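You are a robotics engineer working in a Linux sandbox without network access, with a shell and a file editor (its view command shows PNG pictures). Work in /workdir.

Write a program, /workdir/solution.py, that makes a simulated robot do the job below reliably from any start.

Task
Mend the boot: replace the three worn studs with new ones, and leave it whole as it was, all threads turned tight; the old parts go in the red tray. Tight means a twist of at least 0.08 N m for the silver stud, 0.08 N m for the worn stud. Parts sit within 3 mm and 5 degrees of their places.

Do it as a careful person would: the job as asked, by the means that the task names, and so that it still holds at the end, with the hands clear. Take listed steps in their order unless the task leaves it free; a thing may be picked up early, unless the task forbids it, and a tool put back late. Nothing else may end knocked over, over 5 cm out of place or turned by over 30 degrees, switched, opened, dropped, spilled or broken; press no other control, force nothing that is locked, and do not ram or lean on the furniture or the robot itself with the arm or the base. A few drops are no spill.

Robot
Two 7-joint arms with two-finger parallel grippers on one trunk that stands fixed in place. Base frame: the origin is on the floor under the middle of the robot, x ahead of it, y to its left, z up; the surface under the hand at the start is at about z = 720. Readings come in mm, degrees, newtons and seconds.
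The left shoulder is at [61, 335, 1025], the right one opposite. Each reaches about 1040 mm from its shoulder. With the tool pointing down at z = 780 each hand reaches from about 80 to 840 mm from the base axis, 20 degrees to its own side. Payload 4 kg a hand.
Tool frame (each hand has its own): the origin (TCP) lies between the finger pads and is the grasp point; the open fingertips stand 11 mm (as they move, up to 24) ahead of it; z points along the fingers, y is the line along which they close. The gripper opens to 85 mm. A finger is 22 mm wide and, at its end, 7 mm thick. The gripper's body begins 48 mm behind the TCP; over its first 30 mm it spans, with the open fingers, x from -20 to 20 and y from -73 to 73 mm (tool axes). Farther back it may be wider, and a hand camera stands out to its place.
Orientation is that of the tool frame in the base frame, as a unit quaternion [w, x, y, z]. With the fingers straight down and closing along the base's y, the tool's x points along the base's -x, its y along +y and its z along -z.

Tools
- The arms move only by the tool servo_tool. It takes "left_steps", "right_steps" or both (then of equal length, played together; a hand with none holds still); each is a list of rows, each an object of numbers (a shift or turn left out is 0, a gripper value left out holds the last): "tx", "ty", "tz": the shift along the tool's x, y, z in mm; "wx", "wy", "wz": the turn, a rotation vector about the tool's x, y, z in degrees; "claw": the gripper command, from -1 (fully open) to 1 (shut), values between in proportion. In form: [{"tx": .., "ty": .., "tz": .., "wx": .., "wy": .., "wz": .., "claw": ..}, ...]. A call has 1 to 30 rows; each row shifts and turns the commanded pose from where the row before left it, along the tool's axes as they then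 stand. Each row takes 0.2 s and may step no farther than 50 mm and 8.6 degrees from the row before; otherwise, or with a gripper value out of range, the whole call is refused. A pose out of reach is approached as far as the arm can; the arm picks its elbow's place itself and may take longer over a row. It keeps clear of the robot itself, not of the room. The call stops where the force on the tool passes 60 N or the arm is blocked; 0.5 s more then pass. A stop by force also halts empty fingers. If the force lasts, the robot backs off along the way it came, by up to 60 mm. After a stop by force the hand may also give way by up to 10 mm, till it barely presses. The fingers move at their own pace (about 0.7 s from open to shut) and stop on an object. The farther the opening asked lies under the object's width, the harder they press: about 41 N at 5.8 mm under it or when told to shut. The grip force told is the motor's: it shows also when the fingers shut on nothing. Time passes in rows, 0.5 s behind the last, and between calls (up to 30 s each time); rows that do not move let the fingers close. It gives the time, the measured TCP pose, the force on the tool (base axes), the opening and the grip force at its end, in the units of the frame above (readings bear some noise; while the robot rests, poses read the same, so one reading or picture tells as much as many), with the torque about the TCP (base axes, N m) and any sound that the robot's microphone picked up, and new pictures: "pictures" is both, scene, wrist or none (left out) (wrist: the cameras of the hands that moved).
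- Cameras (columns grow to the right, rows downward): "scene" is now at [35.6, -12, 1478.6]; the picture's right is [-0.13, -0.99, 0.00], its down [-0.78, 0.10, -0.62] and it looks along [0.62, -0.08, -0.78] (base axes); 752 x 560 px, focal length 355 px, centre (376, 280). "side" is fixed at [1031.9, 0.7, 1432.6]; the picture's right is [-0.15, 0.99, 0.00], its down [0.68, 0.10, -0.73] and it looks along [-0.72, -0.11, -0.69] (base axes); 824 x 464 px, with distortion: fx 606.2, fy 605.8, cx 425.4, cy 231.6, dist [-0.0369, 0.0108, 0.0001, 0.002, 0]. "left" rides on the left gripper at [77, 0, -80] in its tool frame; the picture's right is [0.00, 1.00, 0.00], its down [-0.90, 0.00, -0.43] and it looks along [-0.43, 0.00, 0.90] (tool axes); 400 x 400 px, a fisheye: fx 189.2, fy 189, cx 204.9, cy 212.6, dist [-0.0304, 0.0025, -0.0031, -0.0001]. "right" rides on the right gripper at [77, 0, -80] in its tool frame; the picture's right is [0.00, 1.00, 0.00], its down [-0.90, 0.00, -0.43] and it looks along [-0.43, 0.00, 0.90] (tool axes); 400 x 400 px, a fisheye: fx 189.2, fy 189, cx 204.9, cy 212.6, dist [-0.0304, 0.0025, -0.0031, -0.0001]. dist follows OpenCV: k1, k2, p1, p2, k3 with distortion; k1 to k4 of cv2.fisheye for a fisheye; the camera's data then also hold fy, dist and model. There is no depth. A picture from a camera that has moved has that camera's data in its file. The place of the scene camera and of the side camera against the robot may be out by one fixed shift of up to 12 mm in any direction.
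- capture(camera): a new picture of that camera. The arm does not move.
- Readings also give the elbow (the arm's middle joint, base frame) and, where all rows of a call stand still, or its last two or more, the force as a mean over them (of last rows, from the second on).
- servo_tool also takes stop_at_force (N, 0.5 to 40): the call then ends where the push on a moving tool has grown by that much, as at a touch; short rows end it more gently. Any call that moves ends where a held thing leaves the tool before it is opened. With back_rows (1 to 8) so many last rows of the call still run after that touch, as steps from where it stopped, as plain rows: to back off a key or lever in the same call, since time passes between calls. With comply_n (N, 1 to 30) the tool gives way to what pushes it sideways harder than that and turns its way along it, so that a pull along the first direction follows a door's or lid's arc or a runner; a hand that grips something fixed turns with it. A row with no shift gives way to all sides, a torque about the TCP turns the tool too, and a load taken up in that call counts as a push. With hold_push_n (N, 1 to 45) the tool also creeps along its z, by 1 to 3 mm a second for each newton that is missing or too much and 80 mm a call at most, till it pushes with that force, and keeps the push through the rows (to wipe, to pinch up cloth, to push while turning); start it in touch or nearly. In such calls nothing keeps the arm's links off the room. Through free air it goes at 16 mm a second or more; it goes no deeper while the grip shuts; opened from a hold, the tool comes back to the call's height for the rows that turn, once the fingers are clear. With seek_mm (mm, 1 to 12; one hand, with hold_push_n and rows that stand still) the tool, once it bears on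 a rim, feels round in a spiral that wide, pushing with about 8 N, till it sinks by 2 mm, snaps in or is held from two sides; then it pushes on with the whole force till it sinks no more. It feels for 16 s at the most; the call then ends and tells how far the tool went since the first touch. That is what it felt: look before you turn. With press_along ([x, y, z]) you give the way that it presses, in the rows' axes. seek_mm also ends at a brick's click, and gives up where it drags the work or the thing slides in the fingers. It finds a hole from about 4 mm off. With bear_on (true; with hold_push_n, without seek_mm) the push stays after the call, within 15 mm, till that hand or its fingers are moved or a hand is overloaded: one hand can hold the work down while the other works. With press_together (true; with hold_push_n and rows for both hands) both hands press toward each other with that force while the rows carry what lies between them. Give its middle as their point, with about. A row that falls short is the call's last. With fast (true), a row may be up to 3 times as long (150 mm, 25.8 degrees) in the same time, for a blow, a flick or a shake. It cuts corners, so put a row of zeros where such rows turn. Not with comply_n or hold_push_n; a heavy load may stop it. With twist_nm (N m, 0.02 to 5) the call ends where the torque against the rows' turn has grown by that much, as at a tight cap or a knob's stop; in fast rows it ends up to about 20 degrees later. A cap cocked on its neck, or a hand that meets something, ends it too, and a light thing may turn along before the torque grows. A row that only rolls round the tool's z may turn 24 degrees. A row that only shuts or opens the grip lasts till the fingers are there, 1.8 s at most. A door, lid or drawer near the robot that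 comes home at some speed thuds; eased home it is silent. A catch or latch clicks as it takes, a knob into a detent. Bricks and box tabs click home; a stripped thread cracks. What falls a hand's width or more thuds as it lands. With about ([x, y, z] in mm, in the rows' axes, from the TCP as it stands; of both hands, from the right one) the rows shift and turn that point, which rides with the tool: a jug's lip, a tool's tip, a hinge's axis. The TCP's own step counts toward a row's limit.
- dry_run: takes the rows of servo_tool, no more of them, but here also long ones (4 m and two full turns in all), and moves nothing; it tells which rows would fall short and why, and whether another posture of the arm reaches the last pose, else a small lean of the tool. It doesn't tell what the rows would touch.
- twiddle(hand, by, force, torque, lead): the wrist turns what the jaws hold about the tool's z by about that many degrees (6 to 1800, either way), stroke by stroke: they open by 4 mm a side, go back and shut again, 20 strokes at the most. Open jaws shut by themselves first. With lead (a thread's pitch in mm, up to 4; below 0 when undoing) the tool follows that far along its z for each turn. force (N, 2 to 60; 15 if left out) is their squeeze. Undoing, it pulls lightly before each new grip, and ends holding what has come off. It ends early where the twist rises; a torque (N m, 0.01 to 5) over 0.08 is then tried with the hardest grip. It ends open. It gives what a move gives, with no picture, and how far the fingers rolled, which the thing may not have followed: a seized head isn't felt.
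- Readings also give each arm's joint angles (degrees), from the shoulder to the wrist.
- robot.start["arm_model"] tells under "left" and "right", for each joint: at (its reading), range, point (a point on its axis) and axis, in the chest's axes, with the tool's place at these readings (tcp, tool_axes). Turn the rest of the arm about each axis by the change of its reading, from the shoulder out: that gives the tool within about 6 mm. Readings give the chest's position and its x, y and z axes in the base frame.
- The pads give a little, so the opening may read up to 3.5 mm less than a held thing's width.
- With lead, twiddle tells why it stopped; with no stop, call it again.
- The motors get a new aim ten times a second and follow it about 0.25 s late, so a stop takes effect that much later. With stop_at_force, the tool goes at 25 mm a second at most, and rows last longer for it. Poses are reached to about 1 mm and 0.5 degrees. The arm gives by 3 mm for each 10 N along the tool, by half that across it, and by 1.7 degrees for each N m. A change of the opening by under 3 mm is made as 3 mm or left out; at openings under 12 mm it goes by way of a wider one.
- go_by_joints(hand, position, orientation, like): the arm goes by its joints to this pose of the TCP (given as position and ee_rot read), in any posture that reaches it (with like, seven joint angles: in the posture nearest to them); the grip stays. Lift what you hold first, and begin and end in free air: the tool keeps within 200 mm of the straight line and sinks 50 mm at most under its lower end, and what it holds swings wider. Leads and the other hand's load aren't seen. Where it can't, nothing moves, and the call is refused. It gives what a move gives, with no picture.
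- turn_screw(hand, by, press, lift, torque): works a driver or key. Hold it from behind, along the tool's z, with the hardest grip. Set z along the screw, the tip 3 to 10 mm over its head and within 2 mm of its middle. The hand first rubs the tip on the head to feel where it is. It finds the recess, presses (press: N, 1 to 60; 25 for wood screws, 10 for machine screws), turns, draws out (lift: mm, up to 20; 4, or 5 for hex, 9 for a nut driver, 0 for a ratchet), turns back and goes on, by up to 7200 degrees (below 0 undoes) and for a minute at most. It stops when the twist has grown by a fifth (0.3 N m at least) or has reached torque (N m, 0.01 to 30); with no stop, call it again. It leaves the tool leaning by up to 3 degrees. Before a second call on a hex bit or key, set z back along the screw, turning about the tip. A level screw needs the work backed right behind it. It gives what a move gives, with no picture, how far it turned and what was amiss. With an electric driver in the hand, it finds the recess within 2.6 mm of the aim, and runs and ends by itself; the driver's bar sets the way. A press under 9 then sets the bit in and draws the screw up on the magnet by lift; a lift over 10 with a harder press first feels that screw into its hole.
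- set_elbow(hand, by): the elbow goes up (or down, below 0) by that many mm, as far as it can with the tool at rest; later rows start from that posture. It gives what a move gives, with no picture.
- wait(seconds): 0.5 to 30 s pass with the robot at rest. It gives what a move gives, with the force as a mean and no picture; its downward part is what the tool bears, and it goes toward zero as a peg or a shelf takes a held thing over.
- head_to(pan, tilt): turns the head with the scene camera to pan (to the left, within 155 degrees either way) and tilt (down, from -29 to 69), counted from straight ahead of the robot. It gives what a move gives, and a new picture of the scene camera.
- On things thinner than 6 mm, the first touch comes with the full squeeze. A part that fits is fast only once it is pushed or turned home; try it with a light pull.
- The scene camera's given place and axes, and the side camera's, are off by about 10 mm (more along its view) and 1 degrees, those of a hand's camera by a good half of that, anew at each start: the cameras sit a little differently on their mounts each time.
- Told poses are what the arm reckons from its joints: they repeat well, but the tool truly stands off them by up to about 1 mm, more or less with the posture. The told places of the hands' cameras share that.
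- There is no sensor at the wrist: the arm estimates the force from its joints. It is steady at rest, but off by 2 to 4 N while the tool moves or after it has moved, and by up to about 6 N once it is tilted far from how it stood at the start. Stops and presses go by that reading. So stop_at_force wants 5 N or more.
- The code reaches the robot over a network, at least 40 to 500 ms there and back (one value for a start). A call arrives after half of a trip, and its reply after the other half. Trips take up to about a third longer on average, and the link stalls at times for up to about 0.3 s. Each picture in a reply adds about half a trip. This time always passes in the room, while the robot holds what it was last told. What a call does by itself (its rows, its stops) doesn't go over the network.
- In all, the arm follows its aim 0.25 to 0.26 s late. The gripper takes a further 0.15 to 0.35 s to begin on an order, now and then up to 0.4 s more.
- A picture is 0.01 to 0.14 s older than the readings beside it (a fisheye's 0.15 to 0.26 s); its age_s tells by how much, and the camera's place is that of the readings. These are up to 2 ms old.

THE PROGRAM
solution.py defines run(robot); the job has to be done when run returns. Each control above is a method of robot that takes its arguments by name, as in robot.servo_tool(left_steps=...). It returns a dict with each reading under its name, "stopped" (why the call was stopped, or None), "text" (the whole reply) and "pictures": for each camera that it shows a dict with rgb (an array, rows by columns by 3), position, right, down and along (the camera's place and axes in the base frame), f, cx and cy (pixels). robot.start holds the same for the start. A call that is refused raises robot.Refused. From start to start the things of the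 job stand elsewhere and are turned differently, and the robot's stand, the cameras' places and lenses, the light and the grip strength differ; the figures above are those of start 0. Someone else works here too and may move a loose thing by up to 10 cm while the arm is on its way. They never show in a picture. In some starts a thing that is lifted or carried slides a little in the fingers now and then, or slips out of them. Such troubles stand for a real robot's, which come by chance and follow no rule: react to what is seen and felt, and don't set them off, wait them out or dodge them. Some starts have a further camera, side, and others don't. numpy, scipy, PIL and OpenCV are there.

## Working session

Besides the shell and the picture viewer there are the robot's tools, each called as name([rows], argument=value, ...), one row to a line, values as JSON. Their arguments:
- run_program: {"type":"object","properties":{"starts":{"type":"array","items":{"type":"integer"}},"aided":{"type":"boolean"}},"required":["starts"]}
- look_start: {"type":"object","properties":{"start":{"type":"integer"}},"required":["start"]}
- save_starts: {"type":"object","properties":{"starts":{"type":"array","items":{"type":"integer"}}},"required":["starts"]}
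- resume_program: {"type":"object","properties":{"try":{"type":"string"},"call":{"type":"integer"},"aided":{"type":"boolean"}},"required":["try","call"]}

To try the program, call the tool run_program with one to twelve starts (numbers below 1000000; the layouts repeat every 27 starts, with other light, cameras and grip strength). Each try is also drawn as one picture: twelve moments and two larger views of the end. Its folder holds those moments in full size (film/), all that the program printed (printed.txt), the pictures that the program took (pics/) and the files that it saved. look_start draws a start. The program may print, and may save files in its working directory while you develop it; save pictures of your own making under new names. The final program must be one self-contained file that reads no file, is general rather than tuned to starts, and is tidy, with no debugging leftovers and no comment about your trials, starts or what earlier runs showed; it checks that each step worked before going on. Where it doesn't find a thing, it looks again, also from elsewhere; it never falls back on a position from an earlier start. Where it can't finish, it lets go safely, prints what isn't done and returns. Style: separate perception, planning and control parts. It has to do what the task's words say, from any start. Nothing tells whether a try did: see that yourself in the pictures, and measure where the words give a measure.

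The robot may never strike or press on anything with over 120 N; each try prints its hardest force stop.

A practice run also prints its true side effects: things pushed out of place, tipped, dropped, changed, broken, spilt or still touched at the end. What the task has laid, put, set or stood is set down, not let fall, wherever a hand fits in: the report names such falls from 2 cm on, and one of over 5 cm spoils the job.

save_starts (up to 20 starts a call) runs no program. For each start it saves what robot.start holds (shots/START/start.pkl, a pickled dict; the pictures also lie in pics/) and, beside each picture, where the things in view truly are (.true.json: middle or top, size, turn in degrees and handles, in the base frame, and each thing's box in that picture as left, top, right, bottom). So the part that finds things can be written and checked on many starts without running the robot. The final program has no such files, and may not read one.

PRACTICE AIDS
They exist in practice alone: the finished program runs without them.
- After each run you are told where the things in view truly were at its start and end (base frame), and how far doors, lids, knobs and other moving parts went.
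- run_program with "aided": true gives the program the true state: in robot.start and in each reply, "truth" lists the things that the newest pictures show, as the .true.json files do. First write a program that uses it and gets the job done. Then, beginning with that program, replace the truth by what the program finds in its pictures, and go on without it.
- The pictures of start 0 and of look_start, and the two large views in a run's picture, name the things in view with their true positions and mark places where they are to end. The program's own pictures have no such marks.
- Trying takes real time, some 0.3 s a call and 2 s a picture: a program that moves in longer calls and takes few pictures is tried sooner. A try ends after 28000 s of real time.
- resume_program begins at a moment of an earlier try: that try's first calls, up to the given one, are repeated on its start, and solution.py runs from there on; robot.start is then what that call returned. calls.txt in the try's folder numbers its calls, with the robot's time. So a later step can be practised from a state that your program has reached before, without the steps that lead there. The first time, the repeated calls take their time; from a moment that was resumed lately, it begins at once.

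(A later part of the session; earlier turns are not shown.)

```bash
cd /workdir; cat src/30_room.py src/34_plans.py
```

```text
# ======================================================================================================
# Planning: what stands where, what the arm can reach and the ways there
# ======================================================================================================

@dataclass
class Bench:
    """What is known of the work place. The boot's pose is that of its sole, the block's that of its top."""
    table: float
    boot: Pose
    block: Pose
    tray: Pose = None
    loose: list = field(default_factory=list)       # the studs that lie about
    vacant: list = field(default_factory=list)      # the sockets without a stud

    @classmethod
    def about(cls, boot):
        """The bench as it may be expected round a boot."""
        return cls(boot.p[2] - SOLE_TOP, boot, boot * Pose.flat(*BLOCK_FROM_BOOT, BLOCK_TOP - SOLE_TOP, 0))

    def socket(self, index):
        return self.boot(SOCKETS[index])

    def forget(self, place):
        self.loose = [stud for stud in self.loose if apart(stud.middle, place) > 15]

    @property
    def board(self):
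        return self.block(box(*BOARD))

    def surfaces(self):
        """The level tops that a stud may lie on, as (outline, height), lowest first."""
        tops = [(self.board, self.table + BOARD_TOP)]
        if self.tray:
            tops.append((self.tray(box(0, 0, *TRAY_HALF)), self.tray.p[2] + TRAY_FLOOR))
        return tops + [(self.boot(box(*PLATE)), self.table + PLATE_TOP),
                       (self.block(box(*BLOCK)), self.block.p[2]), (self.boot(SOLE), self.boot.p[2])]

    def solids(self, without=None):
        """All obstacles as upright prisms (outline, height), but for the stud at `without`."""
        prisms = self.surfaces() + [(self.boot(SOLE * (1.03, 1.1)), self.boot.p[2])]
        if self.tray:
            (a, b), half = TRAY_HALF, TRAY_WALL / 2
            walls = [box(s * (a - half), 0, half, b) for s in (-1, 1)] + [box(0, s * (b - half), a, half) for s in (-1, 1)]
            prisms += [(self.tray(wall), self.tray.p[2] + TRAY_RIM) for wall in walls]
        studs = [(place, 10, place[2] + 17) for place in self.boot(SOCKETS)]
        studs += [(stud.middle, 12, stud.middle[2] + 12) for stud in self.loose]
        return prisms + [(place[:2] + ring(radius), top) for place, radius, top in studs
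                         if without is None or apart(place, without) > 12]

    def height_at(self, place):
        return max([self.table] + [top for outline, top in self.surfaces() if inside(outline, place) >= 0 and top < place[2] + 20])

    def on_sole(self, place):
        return place[2] > self.boot.p[2] - 20

    def on_block(self, place):
        return inside(self.block(box(*BLOCK)), place) >= 0

    def in_hole(self, stud):
        return stud.tilt < 10 and apart(self.block(HOLES), stud.middle).min() < 0.5

    def in_tray(self, place):
        return self.tray is not None and inside(self.tray(box(0, 0, *TRAY_HALF)), place) > -3

    def in_socket(self, place):
        return apart(self.boot(np.delete(SOCKETS, self.vacant, axis=0)), place).min() < 12

    def likelihood(self, place, change):
        """How likely a spot in a picture is a loose stud, going by its place and by how much that has changed."""
        if self.in_socket(place):
            return 0.0
        if self.in_tray(place) or inside(self.boot(box(*PLATE)), place) > -3 and not self.on_sole(place):
            return max(0.2, 2 * change)
        return max(1 / (1 + (min(inside(self.board, place), 0) / 80) ** 2), 2 * change)

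    def height_under_tray(self, middle):
        return self.table + BOARD_TOP * (inside(self.board, middle) > 0)


def inside(outline, place):
    """How far a place lies inside an outline; below 0 outside."""
    return cv2.pointPolygonTest(outline[:, :2].astype(np.float32), (float(place[0]), float(place[1])), True)


class Room:
    """Distances to the obstacles on the bench."""
    SIZE = 1000

    def __init__(self, bench, without=None):
        self.floor = bench.table
        self.corner = bench.boot.p[:2] - self.SIZE / 2
        self.layers = []
        free = np.ones((self.SIZE, self.SIZE), np.uint8)
        prisms = sorted(bench.solids(without), key=lambda prism: -prism[1])
        for top, group in itertools.groupby(prisms, key=lambda prism: round(prism[1])):
            for outline, _ in group:
                drawn(None, outline[:, :2] - self.corner, 0, free)
            self.layers.append((top, cv2.distanceTransform(free, cv2.DIST_L2, 5)))
        self.top = self.layers[0][0]

    def distance(self, points, above=-np.inf):
        """From points to the nearest obstacle that is higher than `above`."""
        cells = np.clip(points[..., :2] - self.corner + 0.5, 0, self.SIZE - 1).astype(int)
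        z = points[..., 2]
        nearest = z - self.floor if self.floor > above else np.full(z.shape, 1000.0)
        for top, aside in self.layers:
            if top > above:
                nearest = np.minimum(nearest, np.hypot(aside[cells[..., 1], cells[..., 0]], np.maximum(z - top, 0)))
        return nearest

    def in_sight(self, eye, target, size=10.0):
        along = np.arange(3 * size, length(eye - target), 5.0)
        return self.distance(target + along[:, None] * unit(eye - target)).min() > size


@functools.lru_cache
def hand_balls(gap):
    """Balls (x, y, z, radius) in tool axes that mark the skin of the gripper, its camera and the wrist."""
    points = []
    for part in gripper_parts(gap):
        lower, upper = part[:4], part[4:]
        spacing = 6 if lower[0, 2] > 0 else 13
        for share in np.linspace(0, 1, math.ceil((lower[0, 2] - upper[0, 2]) / spacing) + 1):
            corners = lower + share * (upper - lower)
            points += [*corners, *(corners[[0, 1, 2]] + corners[[2, 3, 3]]) / 2]
    points += itertools.product((-54, -40), (-17, 0, 17), (-84, -104, -123))
    balls = [(*point, 0) for point in points] + [(84, 0, -94, 26), (50, 0, -105, 22)]
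    balls += [(47, y, -162, 30) for y in (-25, 25)]
    return np.array(balls + [(0, 0, z, 46) for z in np.linspace(-125, -WRIST_TO_TCP, 7)])


class Linkage:
    """The reach of one arm, reckoned with its elbow up."""
    ROLL_LIMIT = 160.0

    def __init__(self, shoulder):
        self.shoulder = np.array(shoulder, float)

    def outward(self, place):
        return azimuth(np.asarray(place)[:2] - self.shoulder[:2])

    @staticmethod
    def wrist(pose):
        return pose.p - WRIST_TO_TCP * pose.z

    def stretch(self, pose):
        return length(self.wrist(pose) - self.shoulder)

    def strain(self, places):
        """The stretch that it takes to have the fingertips at all of these places with the hand upright."""
        return max(self.stretch(Pose(place + FINGERTIP * UP, pointing(0))) for place in places)

    def elbow(self, pose):
        along = unit(self.wrist(pose) - self.shoulder)
        span = min(self.stretch(pose), UPPER_ARM + FOREARM - 1)
        foot = (span ** 2 + UPPER_ARM ** 2 - FOREARM ** 2) / (2 * span)
        return self.shoulder + foot * along + math.sqrt(max(UPPER_ARM ** 2 - foot ** 2, 0)) * unit(UP - along[2] * along)

    def wrist_angles(self, pose):
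        """The wrist's three angles: the forearm's twist, the bend, and the roll (0: camera facing outward)."""
        elbow = self.elbow(pose)
        forearm = unit(self.wrist(pose) - elbow)
        hinge = unit(np.cross(elbow - self.shoulder, forearm))
        twist = azimuth((pose.z @ np.cross(hinge, forearm), pose.z @ hinge))
        return twist, angle_between(forearm, pose.z), azimuth(forearm @ pose.R)

    def roll(self, pose):
        return self.wrist_angles(pose)[2]

    def joints(self, pose):
        """About the joint angles of a right arm with the tool pointing down at this pose."""
        upper, fore = self.elbow(pose) - self.shoulder, self.wrist(pose) - self.elbow(pose)
        _, bend, roll = self.wrist_angles(pose)
        return np.array([self.outward(pose.p), angle_between(upper, UP), 0, angle_between(upper, fore), 0, bend, roll])

    def reaches(self, pose):
        twist, bend, roll = self.wrist_angles(pose)
        return self.stretch(pose) <= REACH and abs(twist) < 130 and 30 < bend < 110 and abs(roll) <= self.ROLL_LIMIT

    def within_reach(self, pose, about=None):
        """The pose, leaned as far as it takes to keep both the elbow and the wrist from going straight."""
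        too_far = self.stretch(pose) > REACH
        axis = level(self.outward(pose.p) + (-90 if too_far else 90))
        for lean in range(0, 50, 2):
            leaned = pose.turned(lean * axis, about)
            twist, bend, _ = self.wrist_angles(leaned)
            if self.stretch(leaned) <= REACH if too_far else bend > 30 and abs(twist) < 130:
                break
        return leaned

    def clearance(self, room, poses, gap, above=-np.inf):
        """The least distance of the hand and the forearm from the obstacles, over all poses."""
        balls = hand_balls(math.ceil(gap))
        shares = np.linspace(0.15, 0.9, 6)[:, None]
        centres = np.array([np.vstack([pose(balls[:, :3]), self.wrist(pose) * (1 - shares) + self.elbow(pose) * shares])
                            for pose in poses])
        return (room.distance(centres, above) - np.r_[balls[:, 3], np.full(len(shares), 46)]).min()

    def column(self, pose, z):
        """The poses from this one straight up to the height z, kept within reach."""
        rise = max(z - pose.p[2], 0)
        return [self.within_reach(pose.shifted(height * UP)) for height in np.linspace(0, rise, math.ceil(rise / 30) + 1)]

    def glide(self, start, goal):
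        """Poses along the straight line to the goal, turning the way round that the wrist allows."""
        (swing, facing), (goal_swing, goal_facing) = swing_and_facing(start.R), swing_and_facing(goal.R)
        roll_change = self.roll(goal) - self.roll(start)
        turn = roll_change + wrap(goal_facing - facing - roll_change)
        count = max(1, math.ceil(length(goal.p - start.p) / 40), math.ceil(math.hypot(turn, length(goal_swing - swing)) / 8))
        return [self.within_reach(Pose(start.p + share * (goal.p - start.p),
                                       spin(swing + share * (goal_swing - swing)) @ pointing(facing + share * turn)))
                for share in np.linspace(0, 1, count + 1)]

    def route(self, room, start, goal, gap, margin=18.0):
        """A way up, across and down, as low as the obstacles allow: a list of legs."""
        if self.clearance(room, [goal], gap) < 0.5:
            raise Trouble('there is no room for the hand at the next pose')
        margin = min([margin] + [0.9 * self.clearance(room, [end], gap) for end in (start, goal)])
        lowest = max(start.p[2], goal.p[2])
        for z in (None, *np.arange(lowest, max(lowest, room.top) + 160, 20)):
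            up, down = ([end] if z is None else self.column(end, z) for end in (start, goal))
            across = self.glide(up[-1], down[-1])
            dense = [Pose((a.p + b.p) / 2, a.R) for a, b in zip(across, across[1:])] + across
            needed = margin if length(up[-1].p - down[-1].p) < 30 else max(margin, 15)
            if self.clearance(room, dense, gap) >= max(needed, 4):
                return [leg for leg in (up[1:], across[1:], down[-2::-1]) if leg]
        raise Trouble('there is no free way to the next pose')
# ======================================================================================================
# Planning: views, grasps and turns
# ======================================================================================================

def pose_to_view(linkage, spot, inward=False):
    """The tool pose that has its camera at `spot` and looking down, on the hand's far side or else the near one."""
    roll, lean = (135, 10) if inward else (0, 25)
    return linkage.within_reach(tool_with(spot, CAMERA, pointing(linkage.outward(spot) + roll, lean)), spot)


def pose_over_boot(linkage, bench):
    return pose_to_view(linkage, at_height(bench.boot.p - 60 * level(linkage.outward(bench.boot.p)), bench.table + 360))


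def survey_poses(linkage, bench, shift):
    """Poses from which the hand's camera sees both sides of the boot, the board and the table before it."""
    board = bench.block([(-320, 275), (-120, 275), (80, 250), (90, 0), (-120, 0), (-320, 0)])
    spots = [(spot - 35 * level(linkage.outward(spot)), False) for spot in board]
    spots += [(bench.boot.p - 300 * level(azimuth(bench.boot.p) + side), True) for side in (-25, 25)]
    poses = [pose_to_view(linkage, at_height(spot + shift, bench.table + 310), inward) for spot, inward in spots]
    return [pose for pose in poses if 330 < linkage.stretch(pose) <= REACH and abs(linkage.roll(pose)) < linkage.ROLL_LIMIT]


def poses_round(linkage, room, target, gap, rolls, nearest=60, aheads=(25, 60, 0)):
    """Tool poses that show the target from near by, one for each roll of the wrist that leaves room."""
    chosen = []
    for roll in rolls:
        for depth, extra, ahead in itertools.product(range(nearest, 260, 25), (0, -20, 20, -40, 40), aheads):
            R = pointing(linkage.outward(target) + roll + extra)
            pose = linkage.within_reach(tool_with(target, (ahead, 0, depth), R), target)
            if (linkage.reaches(pose) and room.in_sight(pose(CAMERA), target)
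                    and linkage.clearance(room, linkage.column(pose, room.top + 50), gap) > 15):
                chosen.append(pose)
                break
    return chosen


def cheapest(linkage, room, options, ground, enough=8.0):
    """Of options (cost, pose, opening, ...) the one that is cheap, in reach and has room from above, or None."""
    best, least = None, np.inf
    for cost, pose, opening, *more in sorted(options, key=lambda option: option[0]):
        if cost >= least:
            break
        total = cost if linkage.reaches(pose) else np.inf
        for height in (pose.p[2], room.top + 50):
            if total < least:
                spare = min(linkage.clearance(room, linkage.column(pose, height), opening, ground + 1), enough)
                total = cost + 4 * (1 - spare / enough) ** 2 if spare >= 1 else np.inf
        if total < least:
            best, least = (total, pose, opening, *more), total
    return best


def lowest_tip(pose, gap):
    return pose(np.vstack(gripper_parts(gap)[:2]))[:, 2].min()


def plan_touch(linkage, bench, things, roll):
    """The pose with the fingertips on the block, away from the things on it: (pose, opening)."""
    spot = max(bench.block([(0, 0), (-30, 0), (30, 0)]), key=lambda at: min([40] + [apart(at, thing) for thing in things]))
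    options = []
    for turn in range(-120, 121, 30):
        pose = Pose(spot + FINGERTIP * UP, pointing(linkage.outward(spot) + turn))
        options.append((abs(turn - roll) / 400, linkage.within_reach(pose, spot), 14))
    best = cheapest(linkage, Room(bench), options, spot[2], 30)
    if best is None:
        raise Trouble('there is no room on the block')
    return best[1:]


def level_lean(axis):
    """The tool's lean at which an axis that is fixed in it lies level."""
    return wrap(azimuth((axis[0], axis[2])), 180)


def pinches(stud, facings):
    """For each facing of the hand: (facing, the middle between the fingers' touches on the stud, its width)."""
    skin = stud.pose(SHAPES[stud.kind].edges[0])
    for facing in facings:
        along = skin @ level(facing + 90)
        touches = [skin[np.abs(along - end) < 0.5].mean(0) for end in (along.min(), along.max())]
        yield facing, np.mean(touches, axis=0), np.ptp(along)


def pinch_cost(stud, R, width):
    """How poor a grip is with these tool axes: wide, or holding a new stud so that it cannot be laid flat."""
    cost = width / 3
    if stud.kind == 'new' and abs(stud.tilt - 90) > 10:
        cost += max(abs(level_lean(stud.pose.z @ R)) - 30, 0) / 8 if abs(stud.pose.z @ R[:, 1]) < 0.3 else 8
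    return cost


def plan_pick(linkage, bench, stud, failed):
    """A grasp from above for a loose stud that is unlike the failed ones, as (cost, pose, opening), or None.

    Where room is short, the stud lies off the middle of the pads, or nearer to one finger, which sweeps it in.
    """
    room, ground = Room(bench, stud.middle), bench.height_at(stud.middle)
    facings = np.r_[stud.heading + np.arange(0, 360, 15), bench.block.yaw + np.arange(0, 360, 90)]
    spreads = [(14, 0), (9, 0), (5, 0), (8, 8), (8, -8), (8, 16), (8, -16)]
    options = []
    for (facing, target, width), lean, side_lean in itertools.product(
            pinches(stud, facings), (0, *np.outer((5, 10, 20, 30, 40), (-1, 1)).flat), (0, -7, 7)):
        R = pointing(facing, lean, side_lean)
        if linkage.stretch(tool_with(target, (0, 0, FINGERTIP), R)) > REACH + 15:
            continue
        cost = pinch_cost(stud, R, width) + abs(lean) / 15 + abs(side_lean) / 5
        cost += abs(wrap(facing - linkage.outward(target))) / 400
        cost += sum(3 for pose in failed if apart(pose.p, target) < 30 and angle_between(pose.R[:, 0], R[:, 0]) < 25)
        for (spare, aside), along in itertools.product(spreads, (0, -3, 3, -5.5, 5.5, -8, 8)):
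            opening = width + spare + 2 * abs(aside)
            dip = PAD_HALF * abs(R[2, 0]) + (opening / 2 + 7.5) * abs(R[2, 1]) + along * R[2, 0] + aside * R[2, 1]
            sink = min((target[2] - dip - ground - 1.5) / -R[2, 2], 10)
            if sink >= 3:
                options.append((cost + (14 - spare) / 8 + abs(aside) / 8 + (along / 5) ** 2,
                                tool_with(target, (along, aside, FINGERTIP - sink), R), opening))
    return cheapest(linkage, room, options, ground)


RAISE_LEAN, RAISE_OPENING = 62.0, 32.0


def raising_grasp(stud_pose, ground):
    """The leaning grasp on a stud that lies flat: the fingertips take the hexagon and leave the pin free."""
    facing = azimuth(stud_pose.z) + 180
    reach = 2 * PAD_HALF * math.cos(math.radians(RAISE_LEAN)) - 1.4
    low_corner = at_height(stud_pose.p - reach * level(facing), ground + 0.8)
    return tool_with(low_corner, (-PAD_HALF, 0, FINGERTIP), pointing(facing, RAISE_LEAN))


def raising_cost(linkage, room, stud_pose, ground):
    """How awkward the leaning grasp is for the arm; infinite where it cannot be made."""
    pose = raising_grasp(stud_pose, ground)
    twist, bend, _ = linkage.wrist_angles(pose)
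    if not linkage.reaches(pose):
        return np.inf
    spare = linkage.clearance(room, [pose, pose.shifted(30 * UP)], RAISE_OPENING, ground + 1)
    if spare < 10:
        return np.inf
    return (max(linkage.stretch(pose) - 660, 0) / 40 + max(abs(twist) - 95, 0) / 20 + max(abs(bend - 75) - 20, 0) / 15
            + max(60 - spare, 0) / 25)


def can_raise(linkage, bench, stud):
    return (bench.on_block(stud.middle) and abs(stud.tilt - 90) < 10
            and raising_cost(linkage, Room(bench, stud.middle), stud.pose, bench.block.p[2]) < 4)


def plan_laying(linkage, raiser, bench, held):
    """The pose that lays a held new stud on the block, turned so that the arm `raiser` can raise it."""
    room, axis, ground, kind = Room(bench), held.z, bench.block.p[2], 'new'
    lean = np.clip(level_lean(axis), -30, 45) if abs(axis[1]) < 0.7 else 0
    options = []
    for spot, heading in itertools.product((-25, 25), range(0, 360, 10)):
        place = bench.block((spot, 0))
        awkward = [raising_cost(raiser, room, resting(kind, place, heading + slack, 90, ground), ground) for slack in (-12, 12)]
        R = pointing(heading - azimuth(pointing(0, lean) @ axis), lean)
        pose = linkage.within_reach(tool_with(place + 12 * UP, held(SHAPES[kind].middle), R), place + 12 * UP)
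        lowest = min(lowest_tip(pose, RAISE_OPENING), (pose * held)(SHAPES[kind].edges[0])[:, 2].min())
        cost = min(max(awkward), 20) + (spot > 0) + abs(linkage.roll(pose)) / 400 + angle_between(pose.z, R[:, 2]) / 4
        options.append((cost, pose.shifted((ground - lowest) * UP), RAISE_OPENING))
    best = cheapest(linkage, room, options, ground, 20)
    if best is None:
        raise Trouble('there is no room on the block')
    return best[1]


def plan_standing(linkage, bench, held, facing):
    """The pose that has a held stud upright with its pin's end at the mouth of a hole: (pose, hole)."""
    lean = azimuth((-held.z[2], held.z[0]))
    options = []
    for hole, turn in itertools.product(bench.block(HOLES), (0, -30, 30, -60, 60)):
        pose = tool_with(hole, held((0, 0, -PIN_LENGTH)), pointing(facing + turn, lean))
        cost = abs(turn) / 60 + apart(hole, bench.block((-25, 0))) / 40 + apart(hole, linkage.shoulder) / 100
        options.append((cost, pose, RAISE_OPENING, hole))
    best = cheapest(linkage, Room(bench), options, bench.block.p[2], 20)
    if best is None:
        raise Trouble("there is no room at the block's holes")
    return best[1], best[3]


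def plan_drop(linkage, bench, held, taken):
    """The pose that sets a held worn stud on the tray's floor, away from the places taken: (pose, opening)."""
    tray, floor, shape, opening = bench.tray, bench.tray.p[2] + TRAY_FLOOR, SHAPES['worn'], 26
    options = []
    for x, y in itertools.product((-34, -17, 0, 17, 34), (-18, -9, 0, 9, 18)):
        place = tray((x, y))
        nearest = min([50] + [apart(place, other) for other in taken])
        for turn, lean in itertools.product(range(0, 360, 30), (0, 15, 30)) if nearest > 24 else ():
            pose = tool_with(place, held(shape.middle), pointing(tray.yaw + turn, lean))
            lowest = min(lowest_tip(pose, opening), (pose * held)(shape.edges[0])[:, 2].min())
            cost = (50 - nearest) / 10 + lean / 10 - math.hypot(x, y) / 30 + abs(linkage.roll(pose)) / 400
            options.append((cost, pose.shifted((floor - lowest) * UP), opening))
    best = cheapest(linkage, Room(bench), options, floor)
    if best is None:
        raise Trouble('there is no room for the hand in the tray')
    return best[1:]


@dataclass
class Turning:
    """How a hand turns the upright stud whose axis goes through `foot`.

    The hand keeps its lean, faces between `low` and `high`, and has the stud at `offset` along the tool's x.
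    """
    foot: np.ndarray
    lean: float
    offset: float
    low: float = 0.0
    high: float = 0.0
    OPENING = 25.0

    def grip(self, facing, height=2.0):
        """The grasp with the fingertips `height` above the foot."""
        rise = height + (self.offset + PAD_HALF) * math.sin(math.radians(self.lean))
        return tool_with(self.foot + rise * UP, (self.offset, 0, FINGERTIP), pointing(facing, self.lean))

    def arc(self, start, end, height=2.0):
        count = max(1, math.ceil(abs(end - start) / (8 if self.lean else 12) - 1e-6))
        return [self.grip(facing, height) for facing in np.linspace(start, end, count + 1)[1:]]

    def stud_at_mouth(self, kind):
        """In tool axes, the stud that is gripped at the sole while it stands at the mouth of its thread."""
        return Stud.at(kind, self.grip(0).inverse() * Pose.flat(*self.foot + (PIN_LENGTH - 0.5) * UP, 90))

    def first(self, flats, way):
        """The facing at which a stroke starts, lined up with flats that are gripped at the facing `flats`."""
        return self.low + (flats - self.low + 1e-6) % 60 if way > 0 else self.high - (self.high - flats + 1e-6) % 60


def plan_turning(linkage, bench, foot):
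    """The most upright way to turn the stud at `foot` in long enough strokes."""
    room, outward = Room(bench, foot), linkage.outward(foot)
    for lean, needed in ((0, 120), (12, 90), (20, 60), (28, 60), (28, 30)):
        turning = Turning(foot, lean, -4.0 if lean else 0.0)

        def free(turn):
            poses = [turning.grip(outward + side * turn, 10) for side in (-1, 1)]
            return all(map(linkage.reaches, poses)) and linkage.clearance(room, poses, turning.OPENING, foot[2] + 20) > 5

        half = 30 * len(list(itertools.takewhile(free, range(30, 151, 30))))
        if half >= needed:
            return replace(turning, low=outward - half, high=outward + half)
    raise Trouble('the socket is out of reach')


def plan_lifting(linkage, bench, stud, turning, height):
    """The grasp on a stud that stands in the block that suits its turning later on: (pose, opening)."""
    at_hole = replace(turning, foot=stud.pose.p)
    options = [(abs(wrap(facing - turning.high)) / 400, at_hole.grip(facing, height), 30)
               for facing in stud.heading + np.arange(30, 360, 60)]
    best = cheapest(linkage, Room(bench, stud.middle), options, stud.pose.p[2], 15)
    if best is None:
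        raise Trouble('there is no room to grip the stud in the block')
    return best[1:]
```

```bash
cd /workdir; cat src/40_arm.py src/44_skills.py
```

```text
# ======================================================================================================
# Control: moving one arm
# ======================================================================================================

SHUT = 0


class Arm:
    """One arm: its latest readings, the pose it was last told, and its basic moves."""

    def __init__(self, robot, side):
        self.robot, self.side = robot, side
        self.mirror = np.array([1, 1, 1, 1, 1, 1, 1] if side == 'right' else [-1, 1, -1, 1, -1, 1, -1])
        start = robot.start
        shoulder = np.array(start['arm_model'][side]['point'][1]) @ np.array(start['chest axes'])
        self.linkage = Linkage(shoulder + start['chest position'])
        self.parked = self.closed = False
        self.mount = self.white = None      # the camera's error on its mount, and how it shows white
        self.load = None            # the loose stud in the fingers, in tool axes
        self.read(start)
        self.aim = self.pose

    def read(self, reply):
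        w, x, y, z = reply[self.side + '_ee_rot']
        self.pose = Pose(reply[self.side + '_position'], Rotation.from_quat([x, y, z, w]).as_matrix())
        self.gap = reply[self.side + '_finger_gap']
        self.force = np.array(reply[self.side + '_ft_force'])
        self.joints = reply[self.side + '_joint angles'] * self.mirror
        if not self.holding:
            self.load = None

    @property
    def holding(self):
        return self.closed and self.gap > 9

    def rows_to(self, pose):
        """The rows that take the commanded pose to this one."""
        shift, turn = self.aim.step_to(pose)
        rolling = length(turn[:2]) < 0.02 and length(shift[:2]) < 0.02
        if rolling:
            shift[:2] = turn[:2] = 0
        count = max(1, math.ceil(length(shift) / 48), math.ceil(length(turn) / (12.05 if rolling else 8.5)))
        rows = []
        for i in range(count):
            step = shift @ spin(turn * i / count) / count
            rows.append(dict(zip(('tx', 'ty', 'tz', 'wx', 'wy', 'wz'), map(float, [*step, *turn / count]))))
        self.aim = self.aim * Pose(shift, spin(turn))
        return rows

    def play(self, steps, **options):
        """Goes through steps: a pose to go to, a number for an opening, or None to rest for a row.

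        Returns why the arm was stopped, or None.
        """
        rows = []
        for step in steps:
            if isinstance(step, Pose):
                rows += self.rows_to(step)
            elif step is None:
                rows.append({})
            else:
                rows.append({'claw': float(1 - 2 * step / FULLY_OPEN)})
                self.closed = step == SHUT
        self.parked = False
        for first in range(0, len(rows), 30):
            reply = self.robot.servo_tool(**{self.side + '_steps': rows[first:first + 30]}, **options)
            self.read(reply)
            if reply['stopped']:
                self.aim = self.pose
                return reply['stopped']
        return None

    def move(self, steps, **options):
        """Plays steps that end in free air, where the measured pose corrects the commanded one."""
        stopped = self.play(steps, **options)
        shift, turn = self.pose.step_to(self.aim)
        self.aim = self.pose * Pose(shift * min(0.6, 0.7 / (length(shift) + 1e-9)),
                                    spin(turn * min(0.6, 0.3 / (length(turn) + 1e-9))))
        return stopped

    def settle(self, pose, within=0.5):
        for _ in range(3):
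            shift, turn = self.pose.step_to(pose)
            if length(shift) < within and length(turn) < 0.6:
                break
            self.move([pose, None])

    def travel(self, room, goal, gap=None):
        """Goes to a pose in free air, round the obstacles; with `gap`, the fingers first take that opening."""
        legs = self.linkage.route(room, self.aim, goal, gap or self.gap)
        steps = [step for leg in legs for step in (*leg, None)]
        if gap is not None and abs(gap - self.gap) > 2:
            steps.insert(len(legs[0]) if len(legs) > 1 and gap > self.gap else 0, gap)
        carrying = self.load is not None
        stopped = self.move(steps + [None])
        if carrying and not self.holding:
            raise Trouble('the stud slipped out of the fingers')
        shift, turn = self.pose.step_to(goal)
        if length(shift) > 8 or length(turn) > 4:
            raise Trouble(f'the {self.side} hand did not get where it was sent ({stopped})')

    def swing_to(self, goal):
        """Goes by the joints to a pose well above everything, and takes the elbow-up posture there."""
        x, y, z, w = map(float, Rotation.from_matrix(goal.R).as_quat())
        like = self.linkage.joints(goal) * self.mirror
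        try:
            self.read(self.robot.go_by_joints(hand=self.side, position=goal.p.tolist(), orientation=[w, x, y, z], like=like.tolist()))
        except self.robot.Refused:
            self.move(self.linkage.glide(self.aim, goal) + [None])
        self.aim = self.pose

    def rise(self, z):
        self.move(self.linkage.column(self.aim, z)[1:] + [None])

    def back_off(self):
        """Draws the hand up from whatever it was about; it keeps a loose stud and lets go of anything else."""
        self.aim = self.pose
        for _ in range(2):
            if self.closed and self.load is None:
                self.play([self.gap + 8] if self.gap < FULLY_OPEN - 8 else [FULLY_OPEN])
            if not self.play(self.linkage.column(self.aim, self.aim.p[2] + 30)[1:] + [None], stop_at_force=15):
                break
            self.load = None

    def line(self, goal, step):
        """Poses along the straight line from the commanded pose, at most `step` apart."""
        count = max(1, math.ceil(length(goal.p - self.aim.p) / step))
        return [Pose(self.aim.p + (goal.p - self.aim.p) * (i + 1) / count, goal.R) for i in range(count)]

    def feel(self, goal, force=6.0, step=1.0):
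        """Goes slowly toward a pose and tells whether it touched something on the way."""
        return self.play(self.line(goal, step), stop_at_force=force) is not None

    def look(self):
        picture = self.robot.capture(camera=self.side)['pictures'][self.side]
        return View(picture, self.mount, self.pose, self.gap)
# ======================================================================================================
# Control: what the fingers do
# ======================================================================================================

SLIDE = 11.0        # how far a stud may have slid down in the fingers
PULL = 5.0          # how far the arm is told to rise to draw on a stud; it gives, so this makes about 10 N


def descend(arm, pose):
    """Lowers the open hand to a pose that should be free."""
    arm.play(arm.line(pose.shifted(4 * UP), 4), stop_at_force=14)
    if arm.pose.p[2] > pose.p[2] + 7:
        raise Trouble('the fingers met something on the way down')
    arm.move([pose.shifted(3 * UP), None])
    arm.settle(pose.shifted(3 * UP))
    arm.move([pose, None])


def take(arm, least=14.0, most=24.0):
    arm.play([SHUT])
    if not least < arm.gap < most:
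        raise Trouble(f'the fingers shut to {arm.gap:.0f} mm, which is not a stud')


def touch_down(arm, pose, early=SLIDE, late=14.0):
    """Lowers the hand till it touches, which should be at about this pose; returns how much higher it was."""
    start = pose.shifted(early * UP)
    if arm.aim.p[2] > start.p[2] + 3 and arm.play(arm.line(start, 4), stop_at_force=12):
        raise Trouble('the hand touched something too early')
    if not arm.feel(pose.shifted(-late * UP)):
        raise Trouble('the hand found nothing to touch')
    return arm.pose.p[2] - pose.p[2]


def skim_down(arm, pose):
    """Brings the fingertips just over the top that they should nearly touch at this pose; returns how much higher."""
    arm.settle(pose.shifted(22 * UP))
    rise = touch_down(arm, pose, early=4) + 0.8
    if abs(rise) > 3:
        raise Trouble('the fingers met something on the way down')
    arm.move([pose.shifted(rise * UP), None])
    arm.settle(pose.shifted(rise * UP))
    return rise


def let_go(arm, opening):
    arm.move([opening, *arm.linkage.column(arm.aim, arm.aim.p[2] + 35)[1:], None])


def check_held(arm):
    if not arm.holding:
        raise Trouble('the stud slipped out of the fingers')


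def stand_in_hole(arm, pose):
    """Feels the pin of a held stud into the hole at whose mouth it is at `pose`, and lets the stud go."""
    ahead = level(swing_and_facing(pose.R)[1])
    aside = np.cross(UP, ahead)

    def probe(offset, above):
        goal = pose.shifted(offset[0] * ahead + offset[1] * aside)
        arm.move([arm.aim.shifted(max(goal.p[2] + above - arm.aim.p[2], 0) * UP), goal.shifted(above * UP), None])
        arm.settle(goal.shifted(above * UP))
        check_held(arm)
        return touch_down(arm, goal, early=above)

    flat = probe((7, 0), 8)
    for offset in ((0, 0), *ring(1.6, 6)[[0, 3, 1, 4, 2, 5]], *ring(3.0, 10)[[0, 5, 1, 6, 9, 4]]):
        if probe(offset, flat + 4) < flat - 1.0:
            let_go(arm, RAISE_OPENING)
            return
    raise Trouble('the pin did not find the hole')


def regrip(arm, turning, facing, start):
    """Opens at one facing and swings back to another."""
    arm.move([arm.pose, turning.OPENING, turning.grip(facing), *turning.arc(facing, start), None])


def comes_free(arm, turning, facing):
    """Draws on the stud that the fingers hold at the sole; if it comes along, lifts it clear of its socket."""
    grip = turning.grip(facing)
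    arm.play([grip.shifted(PULL * UP), None, None])
    if arm.pose.p[2] - grip.p[2] > 0.6 * PULL and not arm.feel(grip.shifted((PULL + 10) * UP), force=9, step=2):
        arm.play([None])
        check_held(arm)
        if arm.pose.p[2] - grip.p[2] > PULL + 6 and arm.force[2] > -6:
            return True
    check_held(arm)
    arm.play([grip])
    return False


def unscrew(arm, turning, facing):
    """Undoes the stud that the open fingers stand round, and ends holding it just above its socket."""
    turned = 0
    while turned < 2 * THREAD_TURN:
        arm.play([SHUT, turning.grip(facing, 2 + PULL), *turning.arc(facing, turning.high, 2 + PULL)])
        turned += turning.high - facing
        if comes_free(arm, turning, turning.high):
            return
        facing = turning.first(turning.high, 1)
        regrip(arm, turning, turning.high, facing)
    raise Trouble('the worn stud does not come off')


def start_thread(arm, turning, grip_height):
    """Sets the held stud on the socket and turns it till it holds against a pull. Returns the last facing."""
    for slid in (0, 0, 2.5, -2.5):
        way = replace(turning, offset=turning.offset + slid)
        contact = way.grip(way.high, grip_height + PIN_LENGTH)
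        arm.settle(contact.shifted(SLIDE * UP))
        check_held(arm)
        height = grip_height + PIN_LENGTH + touch_down(arm, contact)
        arm.play([way.grip(way.high, height - 3), *way.arc(way.high, way.low, height - 4)])
        pressed = arm.pose.p[2]
        arm.play([way.grip(way.low, height + PULL), None, None])
        check_held(arm)
        if arm.pose.p[2] - pressed < 2.7:
            return way.low
        arm.move([way.grip(way.low, height + 8), *way.arc(way.low, way.high, height + 8)])
    raise Trouble('the thread does not catch')


def seated(arm, turning, facing):
    """Turns on in small steps. A tight stud stays behind and wedges the shut fingers apart.

    Returns whether it did so, and the facing reached.
    """
    start = min(turning.high, (turning.low + turning.high) / 2 + 45)
    start -= (start - facing) % 60 if turning.high - turning.low > 120 else 0
    regrip(arm, turning, facing, start)
    take(arm)
    gaps = [arm.gap]
    for facing in np.arange(start - 5, max(start - 90, turning.low - 15), -5):
        arm.play([turning.grip(facing), None])
        gaps.append(arm.gap)
        if arm.gap > min(gaps) + 0.9:
            return True, facing
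        if len(gaps) > 6 and np.ptp(gaps[-6:]) < 0.3:
            break
    return False, facing


def tighten(arm, turning, facing):
    """Turns the started stud in, stroke by stroke, till it is tight. Returns how far it turned."""
    turned = 0
    while turned < 2 * THREAD_TURN:
        start = turning.first(facing, -1)
        regrip(arm, turning, facing, start)
        take(arm)
        flats, facing = min(arm.gap, FLATS + 0.3), start
        for end in (turning.low + 16, turning.low):
            stopped = arm.play(turning.arc(facing, end) + [None], twist_nm=0.3)
            check_held(arm)
            facing = end if not stopped else end + (swing_and_facing(arm.pose.R)[1] - end + 5) % 360 - 5
            if stopped or arm.gap > flats + 0.6:
                turned += start - facing
                tight, facing = seated(arm, turning, facing)
                if tight:
                    arm.move([turning.OPENING])
                    return turned
                break
        else:
            turned += start - facing
    raise Trouble('the new stud does not get tight')
```

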